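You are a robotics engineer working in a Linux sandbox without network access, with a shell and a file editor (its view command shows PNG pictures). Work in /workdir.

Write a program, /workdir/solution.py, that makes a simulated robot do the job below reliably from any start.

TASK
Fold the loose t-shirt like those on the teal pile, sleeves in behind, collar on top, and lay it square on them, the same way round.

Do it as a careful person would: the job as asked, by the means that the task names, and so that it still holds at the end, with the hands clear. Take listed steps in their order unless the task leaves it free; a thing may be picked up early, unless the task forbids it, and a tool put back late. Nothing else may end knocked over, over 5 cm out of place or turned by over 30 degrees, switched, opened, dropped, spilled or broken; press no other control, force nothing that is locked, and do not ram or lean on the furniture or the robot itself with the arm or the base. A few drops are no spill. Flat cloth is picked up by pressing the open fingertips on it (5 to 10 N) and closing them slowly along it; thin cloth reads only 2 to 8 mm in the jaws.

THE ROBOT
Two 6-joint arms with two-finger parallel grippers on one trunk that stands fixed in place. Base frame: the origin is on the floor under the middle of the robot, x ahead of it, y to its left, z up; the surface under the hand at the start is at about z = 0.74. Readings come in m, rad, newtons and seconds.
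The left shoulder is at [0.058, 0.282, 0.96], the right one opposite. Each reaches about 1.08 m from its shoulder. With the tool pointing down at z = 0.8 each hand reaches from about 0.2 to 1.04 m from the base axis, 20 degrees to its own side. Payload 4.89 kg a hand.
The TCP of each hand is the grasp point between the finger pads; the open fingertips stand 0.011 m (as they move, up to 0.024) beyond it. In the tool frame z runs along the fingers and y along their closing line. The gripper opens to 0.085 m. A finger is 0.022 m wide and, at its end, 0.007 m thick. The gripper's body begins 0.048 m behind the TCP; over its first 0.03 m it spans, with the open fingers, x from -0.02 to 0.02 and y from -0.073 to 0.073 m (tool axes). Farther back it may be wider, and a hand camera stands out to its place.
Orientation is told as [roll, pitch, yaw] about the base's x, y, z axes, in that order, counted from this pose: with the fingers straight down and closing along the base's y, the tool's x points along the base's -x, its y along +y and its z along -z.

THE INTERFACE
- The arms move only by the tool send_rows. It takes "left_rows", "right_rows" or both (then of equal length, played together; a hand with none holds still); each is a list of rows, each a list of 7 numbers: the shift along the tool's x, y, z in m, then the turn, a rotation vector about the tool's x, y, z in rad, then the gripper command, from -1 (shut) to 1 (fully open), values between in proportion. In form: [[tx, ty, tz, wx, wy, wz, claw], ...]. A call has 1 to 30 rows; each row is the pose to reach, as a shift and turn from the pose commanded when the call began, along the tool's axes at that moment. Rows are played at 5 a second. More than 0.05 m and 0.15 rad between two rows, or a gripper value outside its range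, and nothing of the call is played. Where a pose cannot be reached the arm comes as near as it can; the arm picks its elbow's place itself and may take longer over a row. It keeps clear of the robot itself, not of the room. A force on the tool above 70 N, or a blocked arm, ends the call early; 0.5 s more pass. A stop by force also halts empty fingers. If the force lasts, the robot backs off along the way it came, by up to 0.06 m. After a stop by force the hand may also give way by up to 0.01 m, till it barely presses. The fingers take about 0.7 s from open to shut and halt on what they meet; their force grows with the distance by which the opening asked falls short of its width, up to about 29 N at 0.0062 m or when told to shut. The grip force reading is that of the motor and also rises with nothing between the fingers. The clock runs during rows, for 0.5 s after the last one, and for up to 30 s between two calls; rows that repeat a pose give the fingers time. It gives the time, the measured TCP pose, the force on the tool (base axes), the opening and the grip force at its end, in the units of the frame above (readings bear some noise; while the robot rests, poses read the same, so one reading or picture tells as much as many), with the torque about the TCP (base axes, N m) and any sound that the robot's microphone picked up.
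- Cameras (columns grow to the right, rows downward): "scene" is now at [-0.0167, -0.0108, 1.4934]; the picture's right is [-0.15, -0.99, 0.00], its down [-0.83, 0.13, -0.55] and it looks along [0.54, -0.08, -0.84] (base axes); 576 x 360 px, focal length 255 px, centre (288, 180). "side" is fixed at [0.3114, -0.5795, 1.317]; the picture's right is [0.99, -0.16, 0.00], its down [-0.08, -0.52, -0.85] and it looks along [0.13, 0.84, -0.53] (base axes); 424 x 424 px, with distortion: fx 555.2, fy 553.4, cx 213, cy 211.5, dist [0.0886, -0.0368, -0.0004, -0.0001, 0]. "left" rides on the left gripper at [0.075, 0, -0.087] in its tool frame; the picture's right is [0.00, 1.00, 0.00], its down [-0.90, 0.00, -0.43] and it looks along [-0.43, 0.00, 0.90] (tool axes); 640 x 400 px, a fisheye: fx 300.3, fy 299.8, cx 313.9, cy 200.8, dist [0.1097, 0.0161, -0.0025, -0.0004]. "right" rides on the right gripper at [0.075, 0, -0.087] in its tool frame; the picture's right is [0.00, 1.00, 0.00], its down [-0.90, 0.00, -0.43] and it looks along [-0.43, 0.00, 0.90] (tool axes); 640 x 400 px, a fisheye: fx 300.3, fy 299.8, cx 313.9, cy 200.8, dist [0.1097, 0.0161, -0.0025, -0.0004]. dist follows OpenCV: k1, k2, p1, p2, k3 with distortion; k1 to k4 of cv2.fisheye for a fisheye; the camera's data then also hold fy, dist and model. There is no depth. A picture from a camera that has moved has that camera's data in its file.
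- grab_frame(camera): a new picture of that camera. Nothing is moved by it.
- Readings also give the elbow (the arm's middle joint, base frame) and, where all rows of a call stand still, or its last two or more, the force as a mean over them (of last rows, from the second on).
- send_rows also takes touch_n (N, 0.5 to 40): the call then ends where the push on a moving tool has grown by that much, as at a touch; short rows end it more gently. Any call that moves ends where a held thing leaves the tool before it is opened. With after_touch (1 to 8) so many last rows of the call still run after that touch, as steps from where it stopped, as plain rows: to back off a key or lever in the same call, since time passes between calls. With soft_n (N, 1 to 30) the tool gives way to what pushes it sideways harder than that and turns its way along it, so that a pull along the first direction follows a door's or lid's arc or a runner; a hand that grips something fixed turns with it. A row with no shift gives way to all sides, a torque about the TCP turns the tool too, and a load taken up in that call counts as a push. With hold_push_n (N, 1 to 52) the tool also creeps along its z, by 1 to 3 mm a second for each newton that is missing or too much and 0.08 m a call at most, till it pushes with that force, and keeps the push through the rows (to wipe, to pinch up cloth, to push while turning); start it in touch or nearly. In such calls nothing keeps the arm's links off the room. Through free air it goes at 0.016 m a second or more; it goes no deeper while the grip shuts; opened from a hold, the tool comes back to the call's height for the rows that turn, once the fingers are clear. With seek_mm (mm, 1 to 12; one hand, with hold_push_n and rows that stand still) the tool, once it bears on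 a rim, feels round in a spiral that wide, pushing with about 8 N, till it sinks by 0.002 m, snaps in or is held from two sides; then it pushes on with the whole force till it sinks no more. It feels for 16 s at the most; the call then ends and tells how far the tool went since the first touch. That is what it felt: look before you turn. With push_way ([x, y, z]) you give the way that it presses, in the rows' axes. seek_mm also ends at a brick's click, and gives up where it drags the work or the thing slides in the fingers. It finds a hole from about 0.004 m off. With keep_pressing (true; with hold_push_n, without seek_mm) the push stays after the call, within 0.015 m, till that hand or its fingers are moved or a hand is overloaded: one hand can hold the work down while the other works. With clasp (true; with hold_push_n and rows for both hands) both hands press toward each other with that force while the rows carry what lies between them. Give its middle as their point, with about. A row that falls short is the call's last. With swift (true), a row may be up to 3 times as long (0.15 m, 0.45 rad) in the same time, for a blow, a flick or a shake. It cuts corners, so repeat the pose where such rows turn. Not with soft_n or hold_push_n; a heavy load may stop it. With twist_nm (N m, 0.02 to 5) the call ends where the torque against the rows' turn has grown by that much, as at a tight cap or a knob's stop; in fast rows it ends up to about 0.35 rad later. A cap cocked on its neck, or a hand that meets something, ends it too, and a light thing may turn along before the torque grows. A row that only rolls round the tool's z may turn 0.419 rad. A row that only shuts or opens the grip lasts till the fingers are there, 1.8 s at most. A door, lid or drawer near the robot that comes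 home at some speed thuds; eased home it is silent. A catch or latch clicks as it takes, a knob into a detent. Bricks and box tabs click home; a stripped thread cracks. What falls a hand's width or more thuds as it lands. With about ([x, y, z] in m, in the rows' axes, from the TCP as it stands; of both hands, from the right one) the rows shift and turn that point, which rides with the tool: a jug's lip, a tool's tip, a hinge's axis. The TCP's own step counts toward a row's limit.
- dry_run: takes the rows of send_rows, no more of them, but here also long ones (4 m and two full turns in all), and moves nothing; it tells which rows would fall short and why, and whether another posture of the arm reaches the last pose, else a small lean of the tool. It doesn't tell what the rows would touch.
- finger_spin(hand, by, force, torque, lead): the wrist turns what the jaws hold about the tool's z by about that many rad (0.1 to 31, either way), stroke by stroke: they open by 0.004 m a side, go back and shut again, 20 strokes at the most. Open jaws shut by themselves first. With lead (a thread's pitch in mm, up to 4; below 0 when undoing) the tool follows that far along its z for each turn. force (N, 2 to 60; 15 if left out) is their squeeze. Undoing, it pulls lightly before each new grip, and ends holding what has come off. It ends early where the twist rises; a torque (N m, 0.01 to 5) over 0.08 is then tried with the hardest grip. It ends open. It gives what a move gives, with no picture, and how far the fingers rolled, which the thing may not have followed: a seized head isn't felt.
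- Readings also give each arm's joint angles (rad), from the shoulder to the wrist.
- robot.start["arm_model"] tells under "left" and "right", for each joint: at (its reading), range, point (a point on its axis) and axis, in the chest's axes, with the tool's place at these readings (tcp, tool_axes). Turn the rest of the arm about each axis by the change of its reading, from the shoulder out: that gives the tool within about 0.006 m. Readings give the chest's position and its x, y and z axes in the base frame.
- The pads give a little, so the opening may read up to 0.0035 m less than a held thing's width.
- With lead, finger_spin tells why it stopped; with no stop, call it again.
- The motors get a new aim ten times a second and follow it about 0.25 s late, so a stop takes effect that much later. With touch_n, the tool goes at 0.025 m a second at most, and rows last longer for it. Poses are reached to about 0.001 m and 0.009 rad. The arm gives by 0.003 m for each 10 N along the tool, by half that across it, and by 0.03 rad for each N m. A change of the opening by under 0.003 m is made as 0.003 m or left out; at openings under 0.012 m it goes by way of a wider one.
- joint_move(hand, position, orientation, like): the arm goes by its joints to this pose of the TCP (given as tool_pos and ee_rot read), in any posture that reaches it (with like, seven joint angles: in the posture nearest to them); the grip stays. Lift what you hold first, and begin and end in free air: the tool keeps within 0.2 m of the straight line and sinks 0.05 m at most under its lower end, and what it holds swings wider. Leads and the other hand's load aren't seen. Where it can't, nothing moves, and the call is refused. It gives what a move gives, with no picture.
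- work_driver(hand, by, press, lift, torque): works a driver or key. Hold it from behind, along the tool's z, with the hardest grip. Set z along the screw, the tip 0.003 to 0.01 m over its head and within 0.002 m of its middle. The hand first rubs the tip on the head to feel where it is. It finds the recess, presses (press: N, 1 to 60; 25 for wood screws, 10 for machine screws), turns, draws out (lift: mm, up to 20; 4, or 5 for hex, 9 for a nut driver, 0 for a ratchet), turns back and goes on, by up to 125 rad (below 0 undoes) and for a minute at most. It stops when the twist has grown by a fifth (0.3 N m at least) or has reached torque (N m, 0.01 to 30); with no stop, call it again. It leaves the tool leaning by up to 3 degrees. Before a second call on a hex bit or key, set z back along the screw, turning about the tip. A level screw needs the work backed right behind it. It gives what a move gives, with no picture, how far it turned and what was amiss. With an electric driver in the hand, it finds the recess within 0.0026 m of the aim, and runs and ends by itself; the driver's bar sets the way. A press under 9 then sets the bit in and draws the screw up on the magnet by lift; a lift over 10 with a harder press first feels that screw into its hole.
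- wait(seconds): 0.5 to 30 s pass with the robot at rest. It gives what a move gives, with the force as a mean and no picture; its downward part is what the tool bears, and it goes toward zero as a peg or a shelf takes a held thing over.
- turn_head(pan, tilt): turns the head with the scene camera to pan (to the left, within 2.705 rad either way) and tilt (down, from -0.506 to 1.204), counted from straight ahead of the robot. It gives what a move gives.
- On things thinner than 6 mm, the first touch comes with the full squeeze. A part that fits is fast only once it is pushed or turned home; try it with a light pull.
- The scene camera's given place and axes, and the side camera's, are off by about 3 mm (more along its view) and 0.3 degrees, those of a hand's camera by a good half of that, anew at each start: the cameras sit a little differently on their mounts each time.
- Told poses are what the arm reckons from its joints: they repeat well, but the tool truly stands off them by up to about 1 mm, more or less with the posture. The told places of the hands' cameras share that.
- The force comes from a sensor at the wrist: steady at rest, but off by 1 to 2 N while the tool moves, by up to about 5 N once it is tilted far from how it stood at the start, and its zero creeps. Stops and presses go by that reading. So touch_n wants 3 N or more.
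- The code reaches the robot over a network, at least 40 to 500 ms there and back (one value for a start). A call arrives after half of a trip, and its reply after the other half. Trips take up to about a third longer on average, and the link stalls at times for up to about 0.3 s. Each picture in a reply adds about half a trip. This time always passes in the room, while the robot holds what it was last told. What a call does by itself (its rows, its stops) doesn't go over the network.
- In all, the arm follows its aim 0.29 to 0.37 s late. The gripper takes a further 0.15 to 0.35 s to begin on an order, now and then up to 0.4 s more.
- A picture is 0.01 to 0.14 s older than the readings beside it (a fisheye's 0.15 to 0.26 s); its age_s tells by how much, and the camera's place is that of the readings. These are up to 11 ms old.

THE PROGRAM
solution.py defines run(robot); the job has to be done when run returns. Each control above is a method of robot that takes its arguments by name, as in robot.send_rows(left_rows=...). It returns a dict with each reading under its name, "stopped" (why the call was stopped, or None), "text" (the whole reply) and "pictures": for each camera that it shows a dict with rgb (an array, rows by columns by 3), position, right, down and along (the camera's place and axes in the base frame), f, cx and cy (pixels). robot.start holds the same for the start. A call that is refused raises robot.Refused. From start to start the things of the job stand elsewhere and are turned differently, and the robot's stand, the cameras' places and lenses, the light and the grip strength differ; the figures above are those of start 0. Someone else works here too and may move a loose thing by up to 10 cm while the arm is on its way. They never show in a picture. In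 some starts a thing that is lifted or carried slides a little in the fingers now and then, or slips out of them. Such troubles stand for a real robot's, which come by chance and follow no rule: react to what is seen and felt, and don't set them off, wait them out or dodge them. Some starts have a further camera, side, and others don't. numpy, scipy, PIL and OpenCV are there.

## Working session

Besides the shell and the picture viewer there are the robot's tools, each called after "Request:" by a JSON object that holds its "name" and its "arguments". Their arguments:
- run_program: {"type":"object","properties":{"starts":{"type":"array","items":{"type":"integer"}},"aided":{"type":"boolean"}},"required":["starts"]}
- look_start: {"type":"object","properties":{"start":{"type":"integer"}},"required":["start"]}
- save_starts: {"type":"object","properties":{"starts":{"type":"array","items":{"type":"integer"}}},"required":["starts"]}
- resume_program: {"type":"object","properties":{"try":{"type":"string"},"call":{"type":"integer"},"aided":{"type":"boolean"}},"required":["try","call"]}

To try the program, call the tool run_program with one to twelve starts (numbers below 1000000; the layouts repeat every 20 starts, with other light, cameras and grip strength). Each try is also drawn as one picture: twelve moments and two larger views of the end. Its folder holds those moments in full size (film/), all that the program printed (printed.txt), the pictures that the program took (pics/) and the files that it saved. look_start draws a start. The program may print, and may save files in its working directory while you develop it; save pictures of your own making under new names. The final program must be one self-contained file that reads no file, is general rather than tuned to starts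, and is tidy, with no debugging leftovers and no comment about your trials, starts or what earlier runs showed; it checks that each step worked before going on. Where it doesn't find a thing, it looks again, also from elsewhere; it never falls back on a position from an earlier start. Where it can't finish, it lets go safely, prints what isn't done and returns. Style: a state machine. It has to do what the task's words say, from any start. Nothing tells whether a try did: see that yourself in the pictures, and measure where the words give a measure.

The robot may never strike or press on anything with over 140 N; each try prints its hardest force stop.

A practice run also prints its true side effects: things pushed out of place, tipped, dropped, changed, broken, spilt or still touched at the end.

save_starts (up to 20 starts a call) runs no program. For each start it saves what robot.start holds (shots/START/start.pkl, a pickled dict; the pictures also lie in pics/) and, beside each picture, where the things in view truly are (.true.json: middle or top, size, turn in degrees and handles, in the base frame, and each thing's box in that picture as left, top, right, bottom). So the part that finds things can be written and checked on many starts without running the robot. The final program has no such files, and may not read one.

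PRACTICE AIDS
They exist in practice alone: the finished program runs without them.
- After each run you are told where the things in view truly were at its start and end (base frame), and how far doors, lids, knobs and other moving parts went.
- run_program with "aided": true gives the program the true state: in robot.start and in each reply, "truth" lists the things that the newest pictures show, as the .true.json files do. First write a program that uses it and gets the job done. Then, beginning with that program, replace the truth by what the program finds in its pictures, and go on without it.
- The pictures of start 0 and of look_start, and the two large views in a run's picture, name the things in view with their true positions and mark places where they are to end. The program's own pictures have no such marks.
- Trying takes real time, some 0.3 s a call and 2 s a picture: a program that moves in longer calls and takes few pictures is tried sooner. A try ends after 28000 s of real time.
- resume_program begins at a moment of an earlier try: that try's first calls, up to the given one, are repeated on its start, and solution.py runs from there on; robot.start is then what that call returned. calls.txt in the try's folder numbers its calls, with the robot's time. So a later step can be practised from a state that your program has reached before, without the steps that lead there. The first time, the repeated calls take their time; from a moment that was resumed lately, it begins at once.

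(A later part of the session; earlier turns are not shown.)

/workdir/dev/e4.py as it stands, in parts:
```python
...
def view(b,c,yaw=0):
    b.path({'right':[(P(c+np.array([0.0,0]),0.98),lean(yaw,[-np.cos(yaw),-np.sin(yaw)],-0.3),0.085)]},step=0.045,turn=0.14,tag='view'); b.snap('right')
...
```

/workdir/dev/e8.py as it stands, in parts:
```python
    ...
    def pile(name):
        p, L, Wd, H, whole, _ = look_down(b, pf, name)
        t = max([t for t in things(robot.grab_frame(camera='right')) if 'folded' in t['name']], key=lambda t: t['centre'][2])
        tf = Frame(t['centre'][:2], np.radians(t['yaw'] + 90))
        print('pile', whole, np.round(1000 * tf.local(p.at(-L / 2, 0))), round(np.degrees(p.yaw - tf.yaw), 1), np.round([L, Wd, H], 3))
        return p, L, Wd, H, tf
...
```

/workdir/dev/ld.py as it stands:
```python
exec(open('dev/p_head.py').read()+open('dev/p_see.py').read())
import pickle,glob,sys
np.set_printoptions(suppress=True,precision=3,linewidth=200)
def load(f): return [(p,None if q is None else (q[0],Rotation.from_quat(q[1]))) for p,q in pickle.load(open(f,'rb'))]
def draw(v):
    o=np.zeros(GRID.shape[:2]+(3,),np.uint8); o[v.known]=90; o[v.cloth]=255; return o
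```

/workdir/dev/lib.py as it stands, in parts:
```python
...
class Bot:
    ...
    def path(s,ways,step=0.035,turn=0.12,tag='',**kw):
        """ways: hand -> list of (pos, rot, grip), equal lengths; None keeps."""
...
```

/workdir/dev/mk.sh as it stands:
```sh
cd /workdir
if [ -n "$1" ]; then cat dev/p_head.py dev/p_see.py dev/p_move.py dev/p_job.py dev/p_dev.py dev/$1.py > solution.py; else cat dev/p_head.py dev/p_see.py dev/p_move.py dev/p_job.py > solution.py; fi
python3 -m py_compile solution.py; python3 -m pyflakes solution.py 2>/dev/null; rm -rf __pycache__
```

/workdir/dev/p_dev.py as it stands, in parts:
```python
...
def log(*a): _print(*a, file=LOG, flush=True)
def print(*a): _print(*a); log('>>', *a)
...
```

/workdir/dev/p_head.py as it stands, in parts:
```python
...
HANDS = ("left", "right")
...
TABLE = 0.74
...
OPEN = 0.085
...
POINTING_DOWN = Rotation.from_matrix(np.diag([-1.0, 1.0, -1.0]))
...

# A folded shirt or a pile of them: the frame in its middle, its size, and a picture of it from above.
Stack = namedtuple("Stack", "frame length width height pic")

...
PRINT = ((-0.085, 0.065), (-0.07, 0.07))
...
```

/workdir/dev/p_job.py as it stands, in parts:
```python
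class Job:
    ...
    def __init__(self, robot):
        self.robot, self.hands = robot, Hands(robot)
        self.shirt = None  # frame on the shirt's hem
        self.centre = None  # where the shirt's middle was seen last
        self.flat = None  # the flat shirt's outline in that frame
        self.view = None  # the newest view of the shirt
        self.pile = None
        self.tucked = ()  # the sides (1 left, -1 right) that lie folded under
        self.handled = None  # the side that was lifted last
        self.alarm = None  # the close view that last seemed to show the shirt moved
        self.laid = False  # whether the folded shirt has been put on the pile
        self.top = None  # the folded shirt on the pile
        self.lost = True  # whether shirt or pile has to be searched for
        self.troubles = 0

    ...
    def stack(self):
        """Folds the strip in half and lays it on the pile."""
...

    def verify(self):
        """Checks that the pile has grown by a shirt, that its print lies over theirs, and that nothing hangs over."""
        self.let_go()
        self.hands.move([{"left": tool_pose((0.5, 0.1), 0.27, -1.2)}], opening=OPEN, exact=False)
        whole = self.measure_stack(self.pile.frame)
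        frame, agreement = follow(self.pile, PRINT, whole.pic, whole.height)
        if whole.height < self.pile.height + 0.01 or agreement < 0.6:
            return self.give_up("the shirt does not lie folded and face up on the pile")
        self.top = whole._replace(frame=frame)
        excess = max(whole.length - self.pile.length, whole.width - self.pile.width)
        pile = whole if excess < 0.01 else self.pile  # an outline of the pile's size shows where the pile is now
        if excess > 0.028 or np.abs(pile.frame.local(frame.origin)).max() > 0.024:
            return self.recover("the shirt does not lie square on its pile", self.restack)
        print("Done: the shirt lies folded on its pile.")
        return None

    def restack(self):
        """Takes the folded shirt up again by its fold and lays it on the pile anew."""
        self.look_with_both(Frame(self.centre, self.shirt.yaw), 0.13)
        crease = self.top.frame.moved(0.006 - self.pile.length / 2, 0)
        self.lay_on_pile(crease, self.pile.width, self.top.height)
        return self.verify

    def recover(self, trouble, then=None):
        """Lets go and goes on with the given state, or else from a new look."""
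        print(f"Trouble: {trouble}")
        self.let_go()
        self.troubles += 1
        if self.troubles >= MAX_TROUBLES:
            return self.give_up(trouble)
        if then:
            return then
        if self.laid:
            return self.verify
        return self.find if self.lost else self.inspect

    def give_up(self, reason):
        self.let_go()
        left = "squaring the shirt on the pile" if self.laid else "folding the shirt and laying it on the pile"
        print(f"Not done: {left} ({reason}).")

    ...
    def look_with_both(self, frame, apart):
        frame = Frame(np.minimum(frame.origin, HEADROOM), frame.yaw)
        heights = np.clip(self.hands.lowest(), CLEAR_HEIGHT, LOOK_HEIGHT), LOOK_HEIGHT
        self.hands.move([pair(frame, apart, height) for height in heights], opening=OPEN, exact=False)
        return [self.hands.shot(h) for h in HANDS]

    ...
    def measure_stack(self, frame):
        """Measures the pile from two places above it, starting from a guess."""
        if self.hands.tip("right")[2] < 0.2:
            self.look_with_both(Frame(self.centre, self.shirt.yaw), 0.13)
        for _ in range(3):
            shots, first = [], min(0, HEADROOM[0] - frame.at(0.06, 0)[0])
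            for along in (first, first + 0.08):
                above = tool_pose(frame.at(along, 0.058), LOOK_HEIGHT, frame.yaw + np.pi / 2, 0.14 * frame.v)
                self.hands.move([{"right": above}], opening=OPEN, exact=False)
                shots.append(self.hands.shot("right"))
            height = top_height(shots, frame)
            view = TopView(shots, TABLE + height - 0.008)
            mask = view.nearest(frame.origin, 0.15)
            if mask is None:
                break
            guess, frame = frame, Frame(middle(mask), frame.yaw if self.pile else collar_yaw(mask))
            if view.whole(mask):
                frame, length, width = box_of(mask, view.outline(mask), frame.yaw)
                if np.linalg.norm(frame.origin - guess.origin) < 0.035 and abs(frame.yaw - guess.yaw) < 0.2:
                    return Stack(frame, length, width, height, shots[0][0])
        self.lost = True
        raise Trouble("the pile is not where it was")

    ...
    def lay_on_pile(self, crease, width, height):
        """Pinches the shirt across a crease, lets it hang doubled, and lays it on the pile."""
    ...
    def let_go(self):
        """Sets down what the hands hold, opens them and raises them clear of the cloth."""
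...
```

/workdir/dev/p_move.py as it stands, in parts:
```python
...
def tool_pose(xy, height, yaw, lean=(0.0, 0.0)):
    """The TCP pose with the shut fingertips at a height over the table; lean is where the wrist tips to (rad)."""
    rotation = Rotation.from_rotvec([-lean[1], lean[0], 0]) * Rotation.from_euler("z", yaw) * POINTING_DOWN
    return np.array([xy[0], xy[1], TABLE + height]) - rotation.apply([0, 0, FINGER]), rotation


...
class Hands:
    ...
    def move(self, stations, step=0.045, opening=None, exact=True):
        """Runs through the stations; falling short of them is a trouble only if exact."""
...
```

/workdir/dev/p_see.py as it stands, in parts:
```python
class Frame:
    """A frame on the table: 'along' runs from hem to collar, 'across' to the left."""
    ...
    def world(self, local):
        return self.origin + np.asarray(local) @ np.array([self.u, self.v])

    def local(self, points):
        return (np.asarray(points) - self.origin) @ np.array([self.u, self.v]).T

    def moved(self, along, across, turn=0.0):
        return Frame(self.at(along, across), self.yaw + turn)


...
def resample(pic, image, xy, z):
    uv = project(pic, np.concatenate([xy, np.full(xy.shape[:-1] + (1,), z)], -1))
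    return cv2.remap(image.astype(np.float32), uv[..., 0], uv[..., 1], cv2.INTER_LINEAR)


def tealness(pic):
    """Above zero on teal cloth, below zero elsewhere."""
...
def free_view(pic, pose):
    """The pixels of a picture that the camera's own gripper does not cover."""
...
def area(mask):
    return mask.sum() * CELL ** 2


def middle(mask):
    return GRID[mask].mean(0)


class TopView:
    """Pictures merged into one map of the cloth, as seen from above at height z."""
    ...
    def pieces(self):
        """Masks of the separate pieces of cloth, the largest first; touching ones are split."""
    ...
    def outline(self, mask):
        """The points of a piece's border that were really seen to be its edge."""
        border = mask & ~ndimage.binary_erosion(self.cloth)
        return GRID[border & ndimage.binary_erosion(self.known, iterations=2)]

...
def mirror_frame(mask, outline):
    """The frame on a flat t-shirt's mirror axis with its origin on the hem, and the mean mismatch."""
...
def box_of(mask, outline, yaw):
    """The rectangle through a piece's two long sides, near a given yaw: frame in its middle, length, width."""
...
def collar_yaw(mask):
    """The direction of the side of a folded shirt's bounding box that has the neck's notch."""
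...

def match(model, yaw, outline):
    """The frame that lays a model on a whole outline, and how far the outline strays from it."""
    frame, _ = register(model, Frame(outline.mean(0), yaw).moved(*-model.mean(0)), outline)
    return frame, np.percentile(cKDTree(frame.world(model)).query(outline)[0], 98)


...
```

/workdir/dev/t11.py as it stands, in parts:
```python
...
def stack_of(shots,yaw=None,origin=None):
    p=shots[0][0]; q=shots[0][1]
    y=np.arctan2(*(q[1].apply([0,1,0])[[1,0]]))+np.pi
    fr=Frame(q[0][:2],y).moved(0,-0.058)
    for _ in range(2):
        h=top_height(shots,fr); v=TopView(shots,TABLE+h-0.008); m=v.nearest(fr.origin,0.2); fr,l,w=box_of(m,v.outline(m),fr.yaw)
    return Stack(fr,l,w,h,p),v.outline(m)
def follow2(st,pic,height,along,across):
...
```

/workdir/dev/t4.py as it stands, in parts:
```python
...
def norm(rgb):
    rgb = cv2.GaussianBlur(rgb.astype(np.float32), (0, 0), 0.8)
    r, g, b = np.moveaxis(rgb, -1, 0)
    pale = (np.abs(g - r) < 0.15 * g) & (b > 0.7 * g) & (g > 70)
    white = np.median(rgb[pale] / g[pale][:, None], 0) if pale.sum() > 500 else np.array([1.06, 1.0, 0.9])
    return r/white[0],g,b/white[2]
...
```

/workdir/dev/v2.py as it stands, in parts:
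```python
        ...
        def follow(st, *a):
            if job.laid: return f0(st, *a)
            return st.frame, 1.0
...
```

View /workdir/pics/m1.png

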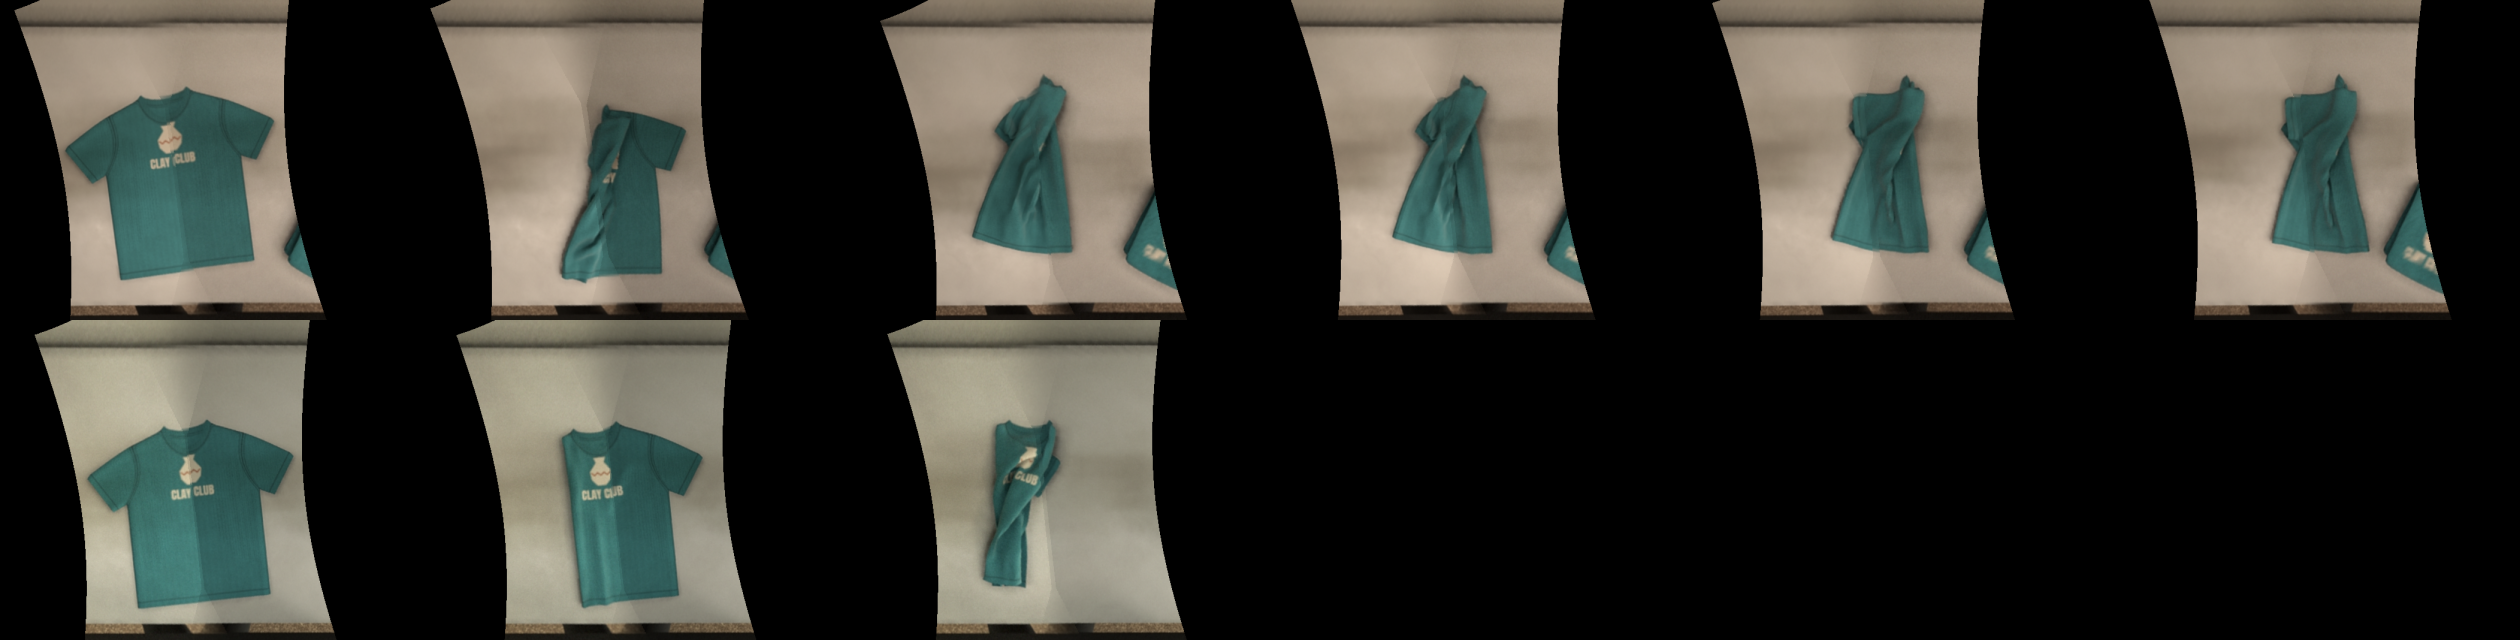

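View /workdir/pics/m.png

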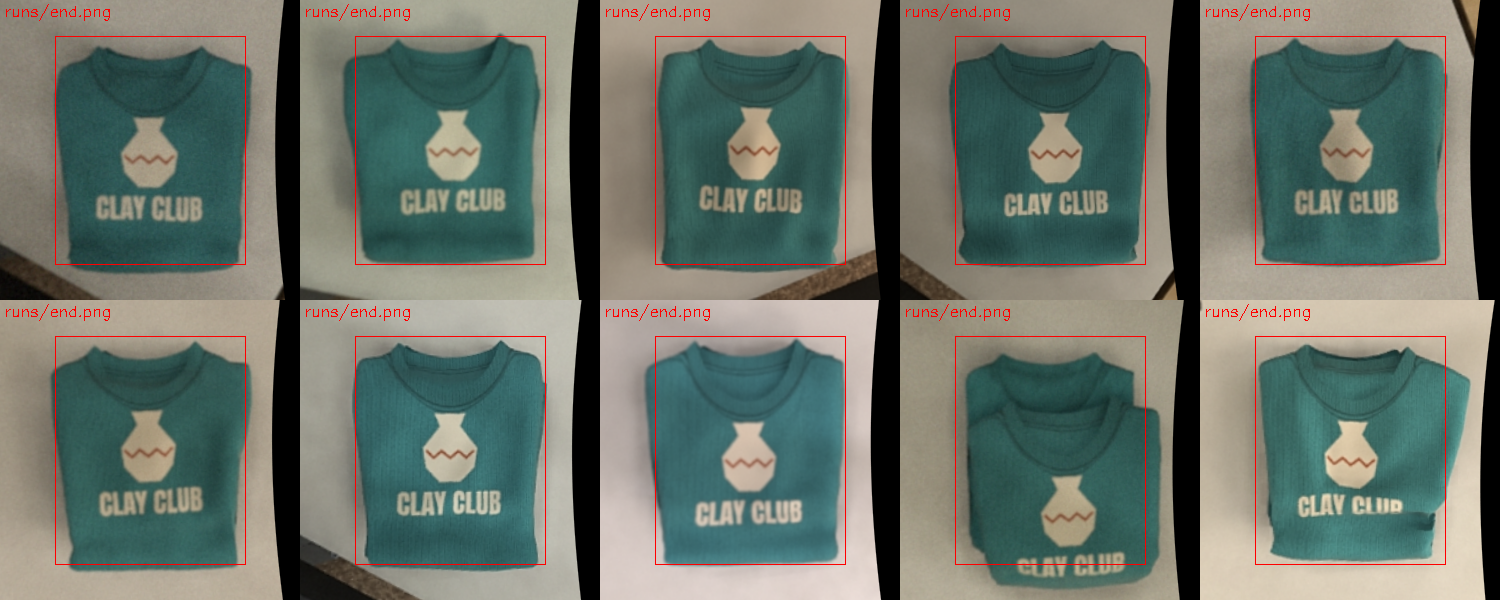

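```bash
cd /workdir; cat > dev/t13.py <<'EOF'
exec(open('dev/t11.py').read().split('for d in sorted')[0])
for d in sorted(glob.glob(sys.argv[1])):
    fs=sorted(glob.glob(d+'/stack*.pkl'),key=lambda f:int(re.findall(r'stack(\d+)',f)[0]))
    if len(fs)<3 or 'END' not in open(d+'/log.txt').read(): continue
    a,oa=stack_of(load(fs[1])); s=''
    for f in fs[2:][-2:]:
        try: b,o=stack_of(load(f))
        except Exception as e: continue
        f,ag=follow(a,PRINT,b.pic,b.height)
        dist=cKDTree(a.frame.local(oa)).query(f.local(o))[0]; fr,st=match(a.frame.local(oa),b.frame.yaw,o)
        s+=f" | {np.percentile(dist,98)*1000:.0f} m{st*1000:.0f} o{np.abs(fr.local(f.origin)).max()*1000:.0f} {ag:.2f}"
    print(d[5:]+s,end=';  ')
EOF
python3 dev/t13.py 'runs/01[2-79]_*'
```

```text
012_start41 | 17 m10 o10 0.92;  012_start44 | 20 m11 o13 0.93;  012_start45 | 15 m9 o9 0.93;  012_start48 | 26 m18 o9 0.93;  012_start51 | 12 m7 o10 0.93;  012_start52 | 18 m10 o14 0.93;  012_start53 | 16 m9 o11 0.93;  012_start54 | 17 m17 o9 0.92;  012_start58 | 16 m11 o10 0.94;  012_start59 | 15 m10 o11 0.94;  013_start60 | 12 m9 o7 0.93;  013_start63 | 13 m11 o7 0.89;  013_start68 | 22 m12 o9 0.94;  013_start69 | 23 m12 o10 0.93;  013_start71 | 21 m14 o7 0.95;  013_start73 | 32 m15 o18 0.95;  013_start75 | 43 m16 o27 0.94;  013_start76 | 40 m22 o17 0.95;  014_start80 | 15 m7 o8 0.94;  014_start81 | 15 m8 o8 0.91;  014_start82 | 28 m14 o14 0.94;  014_start83 | 15 m7 o8 0.92;  014_start85 | 25 m11 o10 0.94;  014_start86 | 18 m12 o11 0.94;  014_start89 | 15 m12 o9 0.92;  014_start90 | 22 m16 o8 0.95;  014_start93 | 21 m11 o15 0.90;  014_start94 | 18 m11 o13 0.94;  014_start97 | 11 m6 o6 0.92;  014_start98 | 16 m12 o7 0.95;  016_start60 | 8 m8 o5 0.90;  016_start65 | 17 m10 o11 0.94;  016_start73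 | 30 m15 o18 0.93 | 21 m8 o12 0.91;  016_start75 | 43 m14 o30 0.94 | 43 m14 o30 0.93;  016_start76 | 37 m22 o15 0.93 | 21 m12 o14 0.85;  016_start84 | 23 m10 o13 0.93;  016_start87 | 15 m7 o8 0.95;  016_start92 | 17 m9 o9 0.94;  016_start99 | 13 m8 o8 0.93;  017_start1004 | 15 m9 o8 0.93;  017_start123462 | 16 m7 o8 0.94;  017_start2107 | 17 m7 o10 0.93;  017_start3308 | 17 m8 o10 0.92;  017_start345678 | 14 m8 o9 0.94;  017_start4411 | 19 m11 o14 0.94;  017_start6615 | 14 m11 o6 0.93;  017_start7716 | 15 m7 o10 0.93;  017_start777785 | 12 m8 o6 0.95;  017_start8819 | 12 m6 o7 0.93;  017_start90001 | 13 m8 o6 0.94;  019_start100 | 11 m7 o7 0.94;  019_start104 | 18 m11 o10 0.93;  019_start106 | 21 m9 o13 0.92;  019_start110 | 15 m9 o5 0.93;  019_start114 | 10 m7 o8 0.92;  019_start118 | 17 m9 o11 0.94;  019_start5512 | 15 m8 o8 0.93;  019_start73 | 32 m16 o20 0.96 | 13 m9 o2 0.94;  019_start75 | 45 m20 o26 0.96 | 62 m15 o49 0.73;  019_start76 | 48 m26 o22 0.92 | 21 m19 o5 0.86;  
```

```bash
cd /workdir; python3 - <<'EOF'
def sub(f,a,b):
    s=open(f).read(); assert s.count(a)==1,(f,a,s.count(a)); open(f,'w').write(s.replace(a,b))
J='dev/p_job.py'; H='dev/p_head.py'; M='dev/p_move.py'; S='dev/p_see.py'
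s=open(J).read(); i=s.index('    def verify('); j=s.index('    def recover(')
open(J,'w').write(s[:i]+'''    def verify(self):
        """Checks that the pile has grown by a shirt, that its print lies over theirs, and that nothing hangs over."""
        self.let_go()
        self.hands.move([{"left": tool_pose((0.5, 0.1), 0.27, -1.2)}], opening=OPEN, exact=False)
        whole = self.measure_stack(self.pile.frame)
        frame, agreement = follow(self.pile, PRINT, whole.pic, whole.height)
        if whole.height < self.pile.height + 0.01 or agreement < 0.6:
            return self.give_up("the shirt does not lie folded and face up on the pile")
        offset = self.pile.frame.local(frame.origin)
        stray = strays(whole.frame.world(whole.outline), frame.world(self.pile.outline))
        # An outline that fits very well shows the two together, even if the pile has been moved since.
        if stray < 0.02 or (stray < 0.034 and np.abs(offset).max() < 0.024):
            print("Done: the shirt lies folded on its pile.")
            return None
        fold_overhangs = offset[0] < -0.012
        if self.top or fold_overhangs:
            return self.give_up("the shirt does not lie square and cannot be taken up again")
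        self.top = whole._replace(frame=frame)
        return self.recover("the shirt does not lie square on its pile", self.restack)

    def restack(self):
        """Takes the folded shirt up again by its fold and lays it on the pile anew."""
        self.look_with_both(Frame(self.centre, self.shirt.yaw), 0.13)
        self.lay_on_pile(self.top.frame.moved(0.012 - self.pile.length / 2, 0), self.pile.width, self.top.height)
        return self.verify

'''+s[j:])
sub(J,'self.top = None  # the folded shirt on the pile','self.top = None  # the folded shirt, once it has been found askew on the pile')
sub(J,'''                frame, length, width = box_of(mask, view.outline(mask), frame.yaw)
''','''                outline = view.outline(mask)
                frame, length, width = box_of(mask, outline, frame.yaw)
''')
sub(J,'Stack(frame, length, width, height, shots[0][0])','Stack(frame, length, width, height, frame.local(outline), shots[0][0])')
sub(H,'''the frame in its middle, its size, and a picture of it from above.
Stack = namedtuple("Stack", "frame length width height pic")''','''the frame in its middle, its size, its outline in that frame, and a picture of it.
Stack = namedtuple("Stack", "frame length width height outline pic")''')
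sub(S,'''def match(model, yaw, outline):''','''def strays(outline, model):
    """How far an outline strays from where it should be, a few odd points aside."""
    return np.percentile(cKDTree(model).query(outline)[0], 98)


def match(model, yaw, outline):''')
sub(S,'return frame, np.percentile(cKDTree(frame.world(model)).query(outline)[0], 98)','return frame, strays(outline, frame.world(model))')
sub('dev/t11.py','Stack(fr,l,w,h,p)','Stack(fr,l,w,h,None,p)')
EOF
sh dev/mk.sh v0; ls shots | tr '\n' ' '; ls dev
```

```text
0 1 10 11 12 13 14 15 16 17 18 19 2 3 4 5 6 7 8 9 cam.py
e1.py
e2.py
e3.py
e4.py
e5.py
e6.py
e7.py
e8.py
ld.py
lib.py
mk.sh
mont.py
p_dev.py
p_head.py
p_job.py
p_move.py
p_see.py
t1.py
t10.py
t11.py
t12.py
t13.py
t2.py
t3.py
t4.py
t5.py
t6.py
t7.py
t8.py
t9.py
v0.py
v1.py
v2.py
x1.py
x2.py
```

Request:
{"name": "save_starts", "arguments": {"starts": [500,501,502,503,504,505,506,507,508,509,510,511,512,513,514,515,516,517,518,519]}}

```text
shots/500: start.pkl, pics/000_scene.true.json, pics/000_right.true.json, pics/000_left.true.json, pics/000_side.true.json
shots/501: start.pkl, pics/000_scene.true.json, pics/000_right.true.json, pics/000_left.true.json, pics/000_side.true.json
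shots/502: start.pkl, pics/000_scene.true.json, pics/000_right.true.json, pics/000_left.true.json, pics/000_side.true.json
shots/503: start.pkl, pics/000_scene.true.json, pics/000_right.true.json, pics/000_left.true.json, pics/000_side.true.json
shots/504: start.pkl, pics/000_scene.true.json, pics/000_right.true.json, pics/000_left.true.json, pics/000_side.true.json
shots/505: start.pkl, pics/000_scene.true.json, pics/000_right.true.json, pics/000_left.true.json, pics/000_side.true.json
shots/506: start.pkl, pics/000_scene.true.json, pics/000_right.true.json, pics/000_left.true.json, pics/000_side.true.json
shots/507: start.pkl, pics/000_scene.true.json, pics/000_right.true.json, pics/000_left.true.json, pics/000_side.true.json
shots/508: start.pkl, pics/000_scene.true.json, pics/000_right.true.json, pics/000_left.true.json, pics/000_side.true.json
shots/509: start.pkl, pics/000_scene.true.json, pics/000_right.true.json, pics/000_left.true.json, pics/000_side.true.json
shots/510: start.pkl, pics/000_scene.true.json, pics/000_right.true.json, pics/000_left.true.json, pics/000_side.true.json
shots/511: start.pkl, pics/000_scene.true.json, pics/000_right.true.json, pics/000_left.true.json, pics/000_side.true.json
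shots/512: start.pkl, pics/000_scene.true.json, pics/000_right.true.json, pics/000_left.true.json, pics/000_side.true.json
shots/513: start.pkl, pics/000_scene.true.json, pics/000_right.true.json, pics/000_left.true.json, pics/000_side.true.json
shots/514: start.pkl, pics/000_scene.true.json, pics/000_right.true.json, pics/000_left.true.json, pics/000_side.true.json
shots/515: start.pkl, pics/000_scene.true.json, pics/000_right.true.json, pics/000_left.true.json, pics/000_side.true.json
shots/516: start.pkl, pics/000_scene.true.json, pics/000_right.true.json, pics/000_left.true.json, pics/000_side.true.json
shots/517: start.pkl, pics/000_scene.true.json, pics/000_right.true.json, pics/000_left.true.json, pics/000_side.true.json
shots/518: start.pkl, pics/000_scene.true.json, pics/000_right.true.json, pics/000_left.true.json, pics/000_side.true.json
shots/519: start.pkl, pics/000_scene.true.json, pics/000_right.true.json, pics/000_left.true.json, pics/000_side.true.json
```

Request:
{"name": "save_starts", "arguments": {"starts": [620,621,622,623,624,625,626,627,628,629,630,631,632,633,634,635,636,637,638,639]}}

```text
shots/620: start.pkl, pics/000_scene.true.json, pics/000_right.true.json, pics/000_left.true.json, pics/000_side.true.json
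shots/621: start.pkl, pics/000_scene.true.json, pics/000_right.true.json, pics/000_left.true.json, pics/000_side.true.json
shots/622: start.pkl, pics/000_scene.true.json, pics/000_right.true.json, pics/000_left.true.json, pics/000_side.true.json
shots/623: start.pkl, pics/000_scene.true.json, pics/000_right.true.json, pics/000_left.true.json, pics/000_side.true.json
shots/624: start.pkl, pics/000_scene.true.json, pics/000_right.true.json, pics/000_left.true.json, pics/000_side.true.json
shots/625: start.pkl, pics/000_scene.true.json, pics/000_right.true.json, pics/000_left.true.json, pics/000_side.true.json
shots/626: start.pkl, pics/000_scene.true.json, pics/000_right.true.json, pics/000_left.true.json, pics/000_side.true.json
shots/627: start.pkl, pics/000_scene.true.json, pics/000_right.true.json, pics/000_left.true.json, pics/000_side.true.json
shots/628: start.pkl, pics/000_scene.true.json, pics/000_right.true.json, pics/000_left.true.json, pics/000_side.true.json
shots/629: start.pkl, pics/000_scene.true.json, pics/000_right.true.json, pics/000_left.true.json, pics/000_side.true.json
shots/630: start.pkl, pics/000_scene.true.json, pics/000_right.true.json, pics/000_left.true.json, pics/000_side.true.json
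shots/631: start.pkl, pics/000_scene.true.json, pics/000_right.true.json, pics/000_left.true.json, pics/000_side.true.json
shots/632: start.pkl, pics/000_scene.true.json, pics/000_right.true.json, pics/000_left.true.json, pics/000_side.true.json
shots/633: start.pkl, pics/000_scene.true.json, pics/000_right.true.json, pics/000_left.true.json, pics/000_side.true.json
shots/634: start.pkl, pics/000_scene.true.json, pics/000_right.true.json, pics/000_left.true.json, pics/000_side.true.json
shots/635: start.pkl, pics/000_scene.true.json, pics/000_right.true.json, pics/000_left.true.json, pics/000_side.true.json
shots/636: start.pkl, pics/000_scene.true.json, pics/000_right.true.json, pics/000_left.true.json, pics/000_side.true.json
shots/637: start.pkl, pics/000_scene.true.json, pics/000_right.true.json, pics/000_left.true.json, pics/000_side.true.json
shots/638: start.pkl, pics/000_scene.true.json, pics/000_right.true.json, pics/000_left.true.json, pics/000_side.true.json
shots/639: start.pkl, pics/000_scene.true.json, pics/000_right.true.json, pics/000_left.true.json, pics/000_side.true.json
```

Request:
{"name": "save_starts", "arguments": {"starts": [740,741,742,743,744,745,746,747,748,749,750,751,752,753,754,755,756,757,758,759]}}

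```text
shots/740: start.pkl, pics/000_scene.true.json, pics/000_right.true.json, pics/000_left.true.json, pics/000_side.true.json
shots/741: start.pkl, pics/000_scene.true.json, pics/000_right.true.json, pics/000_left.true.json, pics/000_side.true.json
shots/742: start.pkl, pics/000_scene.true.json, pics/000_right.true.json, pics/000_left.true.json, pics/000_side.true.json
shots/743: start.pkl, pics/000_scene.true.json, pics/000_right.true.json, pics/000_left.true.json, pics/000_side.true.json
shots/744: start.pkl, pics/000_scene.true.json, pics/000_right.true.json, pics/000_left.true.json, pics/000_side.true.json
shots/745: start.pkl, pics/000_scene.true.json, pics/000_right.true.json, pics/000_left.true.json, pics/000_side.true.json
shots/746: start.pkl, pics/000_scene.true.json, pics/000_right.true.json, pics/000_left.true.json, pics/000_side.true.json
shots/747: start.pkl, pics/000_scene.true.json, pics/000_right.true.json, pics/000_left.true.json, pics/000_side.true.json
shots/748: start.pkl, pics/000_scene.true.json, pics/000_right.true.json, pics/000_left.true.json, pics/000_side.true.json
shots/749: start.pkl, pics/000_scene.true.json, pics/000_right.true.json, pics/000_left.true.json, pics/000_side.true.json
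shots/750: start.pkl, pics/000_scene.true.json, pics/000_right.true.json, pics/000_left.true.json, pics/000_side.true.json
shots/751: start.pkl, pics/000_scene.true.json, pics/000_right.true.json, pics/000_left.true.json, pics/000_side.true.json
shots/752: start.pkl, pics/000_scene.true.json, pics/000_right.true.json, pics/000_left.true.json, pics/000_side.true.json
shots/753: start.pkl, pics/000_scene.true.json, pics/000_right.true.json, pics/000_left.true.json, pics/000_side.true.json
shots/754: start.pkl, pics/000_scene.true.json, pics/000_right.true.json, pics/000_left.true.json, pics/000_side.true.json
shots/755: start.pkl, pics/000_scene.true.json, pics/000_right.true.json, pics/000_left.true.json, pics/000_side.true.json
shots/756: start.pkl, pics/000_scene.true.json, pics/000_right.true.json, pics/000_left.true.json, pics/000_side.true.json
shots/757: start.pkl, pics/000_scene.true.json, pics/000_right.true.json, pics/000_left.true.json, pics/000_side.true.json
shots/758: start.pkl, pics/000_scene.true.json, pics/000_right.true.json, pics/000_left.true.json, pics/000_side.true.json
shots/759: start.pkl, pics/000_scene.true.json, pics/000_right.true.json, pics/000_left.true.json, pics/000_side.true.json
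```

Request:
{"name": "save_starts", "arguments": {"starts": [860,861,862,863,864,865,866,867,868,869,870,871,872,873,874,875,876,877,878,879]}}

```text
shots/860: start.pkl, pics/000_scene.true.json, pics/000_right.true.json, pics/000_left.true.json, pics/000_side.true.json
shots/861: start.pkl, pics/000_scene.true.json, pics/000_right.true.json, pics/000_left.true.json, pics/000_side.true.json
shots/862: start.pkl, pics/000_scene.true.json, pics/000_right.true.json, pics/000_left.true.json, pics/000_side.true.json
shots/863: start.pkl, pics/000_scene.true.json, pics/000_right.true.json, pics/000_left.true.json, pics/000_side.true.json
shots/864: start.pkl, pics/000_scene.true.json, pics/000_right.true.json, pics/000_left.true.json, pics/000_side.true.json
shots/865: start.pkl, pics/000_scene.true.json, pics/000_right.true.json, pics/000_left.true.json, pics/000_side.true.json
shots/866: start.pkl, pics/000_scene.true.json, pics/000_right.true.json, pics/000_left.true.json, pics/000_side.true.json
shots/867: start.pkl, pics/000_scene.true.json, pics/000_right.true.json, pics/000_left.true.json, pics/000_side.true.json
shots/868: start.pkl, pics/000_scene.true.json, pics/000_right.true.json, pics/000_left.true.json, pics/000_side.true.json
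shots/869: start.pkl, pics/000_scene.true.json, pics/000_right.true.json, pics/000_left.true.json, pics/000_side.true.json
shots/870: start.pkl, pics/000_scene.true.json, pics/000_right.true.json, pics/000_left.true.json, pics/000_side.true.json
shots/871: start.pkl, pics/000_scene.true.json, pics/000_right.true.json, pics/000_left.true.json, pics/000_side.true.json
shots/872: start.pkl, pics/000_scene.true.json, pics/000_right.true.json, pics/000_left.true.json, pics/000_side.true.json
shots/873: start.pkl, pics/000_scene.true.json, pics/000_right.true.json, pics/000_left.true.json, pics/000_side.true.json
shots/874: start.pkl, pics/000_scene.true.json, pics/000_right.true.json, pics/000_left.true.json, pics/000_side.true.json
shots/875: start.pkl, pics/000_scene.true.json, pics/000_right.true.json, pics/000_left.true.json, pics/000_side.true.json
shots/876: start.pkl, pics/000_scene.true.json, pics/000_right.true.json, pics/000_left.true.json, pics/000_side.true.json
shots/877: start.pkl, pics/000_scene.true.json, pics/000_right.true.json, pics/000_left.true.json, pics/000_side.true.json
shots/878: start.pkl, pics/000_scene.true.json, pics/000_right.true.json, pics/000_left.true.json, pics/000_side.true.json
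shots/879: start.pkl, pics/000_scene.true.json, pics/000_right.true.json, pics/000_left.true.json, pics/000_side.true.json
```

```bash
cd /workdir; cat > dev/t14.py <<'EOF'
exec(open('dev/ld.py').read())
import json,os
from multiprocessing import Pool
def one(d):
    st=pickle.load(open(d+'/start.pkl','rb')); T=json.load(open(d+'/pics/000_scene.true.json')); T=T['things'] if isinstance(T,dict) else T
    P={k:{**p,**{q:np.array(p[q],float) for q in ('position','right','down','along')}} for k,p in st['pictures'].items()}
    sh=[t for t in T if t['name']=='teal t-shirt'][0]; pl=max([t for t in T if 'folded' in t['name']],key=lambda t:t['centre'][2])
    v=TopView([(P['scene'],None)],TABLE+0.015); ps=v.pieces(); oc=np.array(sh['own_corners'])[:,:2]; u=oc[2:].mean(0)-oc[:2].mean(0); yaw=np.arctan2(u[1],u[0])
    r=[len(ps)]+[np.nan]*6
    for m in ps:
        if area(m)>0.065: r[1]=1000*np.linalg.norm(middle(m)-sh['centre'][:2]); r[2]=np.degrees(mirror_frame(m,v.outline(m))[0].yaw-yaw); r[3]=area(m)*1000
        elif area(m)>0.02: r[4]=1000*np.linalg.norm(middle(m)-pl['centre'][:2]); r[5]=np.degrees(collar_yaw(m))-pl['yaw']-90; r[6]=area(m)*1000
    # colour margins in the hand cameras
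    fr=Frame(oc[:2].mean(0),yaw); mg=[]
    for h in HANDS:
        pose=(np.array(st[h+'_tool_pos']),Rotation.from_euler('xyz',st[h+'_ee_rot'])*POINTING_DOWN); t=tealness(P[h]); fv=free_view(P[h],pose)
        g=lambda a,b:fr.world(np.stack(np.meshgrid(np.arange(*a,0.004),np.arange(*b,0.004)),-1))
        def vals(G): return resample(P[h],t,G,0.742)[resample(P[h],fv,G,0.742)>0.99]
        c=np.r_[vals(g((0.02,0.22),(-0.14,0.14))),vals(g((0.22,0.38),(0.08,0.14))),vals(g((0.22,0.38),(-0.14,-0.08)))]; b=np.r_[vals(g((0.46,0.5),(-0.25,0.25))),vals(g((0.0,0.2),(0.19,0.25)))]
        mg+=[np.percentile(c,1) if len(c)>50 else np.nan,np.percentile(b,99) if len(b)>50 else np.nan]
    return [int(os.path.basename(d))]+r+[1000*x for x in mg]
if __name__=='__main__':
    R=np.array(Pool(4).map(one,sorted(glob.glob('shots/*')))); np.set_printoptions(precision=0)
    print('start n dshirt dyaw area dpile dyaw area clothL tableL clothR tableR'); print(np.nanmin(R,0)); print(np.nanmedian(R,0)); print(np.nanmax(R,0)); print(np.isnan(R).sum(0))
    bad=(R[:,1]!=2)|(np.abs(R[:,3])>5)|(np.abs(R[:,6])>10)|(R[:,8]<25)|(R[:,10]<25)|(R[:,9]>-25)|(R[:,11]>-25); print(R[bad])
EOF
python3 dev/t14.py
```

```text
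multiprocessing.pool.RemoteTraceback: 
"""
Traceback (most recent call last):
  File "/workdir/dev/t14.py", line 7, in one
    sh=[t for t in T if t['name']=='teal t-shirt'][0]; pl=max([t for t in T if 'folded' in t['name']],key=lambda t:t['centre'][2])
                                                          ~~~^^^^^^^^^^^^^^^^^^^^^^^^^^^^^^^^^^^^^^^^^^^^^^^^^^^^^^^^^^^^^^^^^^^^^
ValueError: max() iterable argument is empty
"""

The above exception was the direct cause of the following exception:

Traceback (most recent call last):
  File "/workdir/dev/t14.py", line 23, in <module>
    R=np.array(Pool(4).map(one,sorted(glob.glob('shots/*')))); np.set_printoptions(precision=0)
               ~~~~~~~~~~~^^^^^^^^^^^^^^^^^^^^^^^^^^^^^^^^^^
ValueError: max() iterable argument is empty
```

```bash
cd /workdir && ls dev && wc -l dev/p_*.py && cat dev/mk.sh && cat dev/t14.py
```

```text
cam.py
e1.py
e2.py
e3.py
e4.py
e5.py
e6.py
e7.py
e8.py
ld.py
lib.py
mk.sh
mont.py
p_dev.py
p_head.py
p_job.py
p_move.py
p_see.py
t1.py
t10.py
t11.py
t12.py
t13.py
t14.py
t2.py
t3.py
t4.py
t5.py
t6.py
t7.py
t8.py
t9.py
v0.py
v1.py
v2.py
x1.py
x2.py
   75 dev/p_dev.py
   67 dev/p_head.py
  348 dev/p_job.py
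  153 dev/p_move.py
  227 dev/p_see.py
  870 total
cd /workdir
if [ -n "$1" ]; then cat dev/p_head.py dev/p_see.py dev/p_move.py dev/p_job.py dev/p_dev.py dev/$1.py > solution.py; else cat dev/p_head.py dev/p_see.py dev/p_move.py dev/p_job.py > solution.py; fi
python3 -m py_compile solution.py; python3 -m pyflakes solution.py 2>/dev/null; rm -rf __pycache__
exec(open('dev/ld.py').read())
import json,os
from multiprocessing import Pool
def one(d):
    st=pickle.load(open(d+'/start.pkl','rb')); T=json.load(open(d+'/pics/000_scene.true.json')); T=T['things'] if isinstance(T,dict) else T
    P={k:{**p,**{q:np.array(p[q],float) for q in ('position','right','down','along')}} for k,p in st['pictures'].items()}
    sh=[t for t in T if t['name']=='teal t-shirt'][0]; pl=max([t for t in T if 'folded' in t['name']],key=lambda t:t['centre'][2])
    v=TopView([(P['scene'],None)],TABLE+0.015); ps=v.pieces(); oc=np.array(sh['own_corners'])[:,:2]; u=oc[2:].mean(0)-oc[:2].mean(0); yaw=np.arctan2(u[1],u[0])
    r=[len(ps)]+[np.nan]*6
    for m in ps:
        if area(m)>0.065: r[1]=1000*np.linalg.norm(middle(m)-sh['centre'][:2]); r[2]=np.degrees(mirror_frame(m,v.outline(m))[0].yaw-yaw); r[3]=area(m)*1000
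        elif area(m)>0.02: r[4]=1000*np.linalg.norm(middle(m)-pl['centre'][:2]); r[5]=np.degrees(collar_yaw(m))-pl['yaw']-90; r[6]=area(m)*1000
    # colour margins in the hand cameras
    fr=Frame(oc[:2].mean(0),yaw); mg=[]
    for h in HANDS:
        pose=(np.array(st[h+'_tool_pos']),Rotation.from_euler('xyz',st[h+'_ee_rot'])*POINTING_DOWN); t=tealness(P[h]); fv=free_view(P[h],pose)
        g=lambda a,b:fr.world(np.stack(np.meshgrid(np.arange(*a,0.004),np.arange(*b,0.004)),-1))
        def vals(G): return resample(P[h],t,G,0.742)[resample(P[h],fv,G,0.742)>0.99]
        c=np.r_[vals(g((0.02,0.22),(-0.14,0.14))),vals(g((0.22,0.38),(0.08,0.14))),vals(g((0.22,0.38),(-0.14,-0.08)))]; b=np.r_[vals(g((0.46,0.5),(-0.25,0.25))),vals(g((0.0,0.2),(0.19,0.25)))]
        mg+=[np.percentile(c,1) if len(c)>50 else np.nan,np.percentile(b,99) if len(b)>50 else np.nan]
    return [int(os.path.basename(d))]+r+[1000*x for x in mg]
if __name__=='__main__':
    R=np.array(Pool(4).map(one,sorted(glob.glob('shots/*')))); np.set_printoptions(precision=0)
    print('start n dshirt dyaw area dpile dyaw area clothL tableL clothR tableR'); print(np.nanmin(R,0)); print(np.nanmedian(R,0)); print(np.nanmax(R,0)); print(np.isnan(R).sum(0))
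    bad=(R[:,1]!=2)|(np.abs(R[:,3])>5)|(np.abs(R[:,6])>10)|(R[:,8]<25)|(R[:,10]<25)|(R[:,9]>-25)|(R[:,11]>-25); print(R[bad])
```

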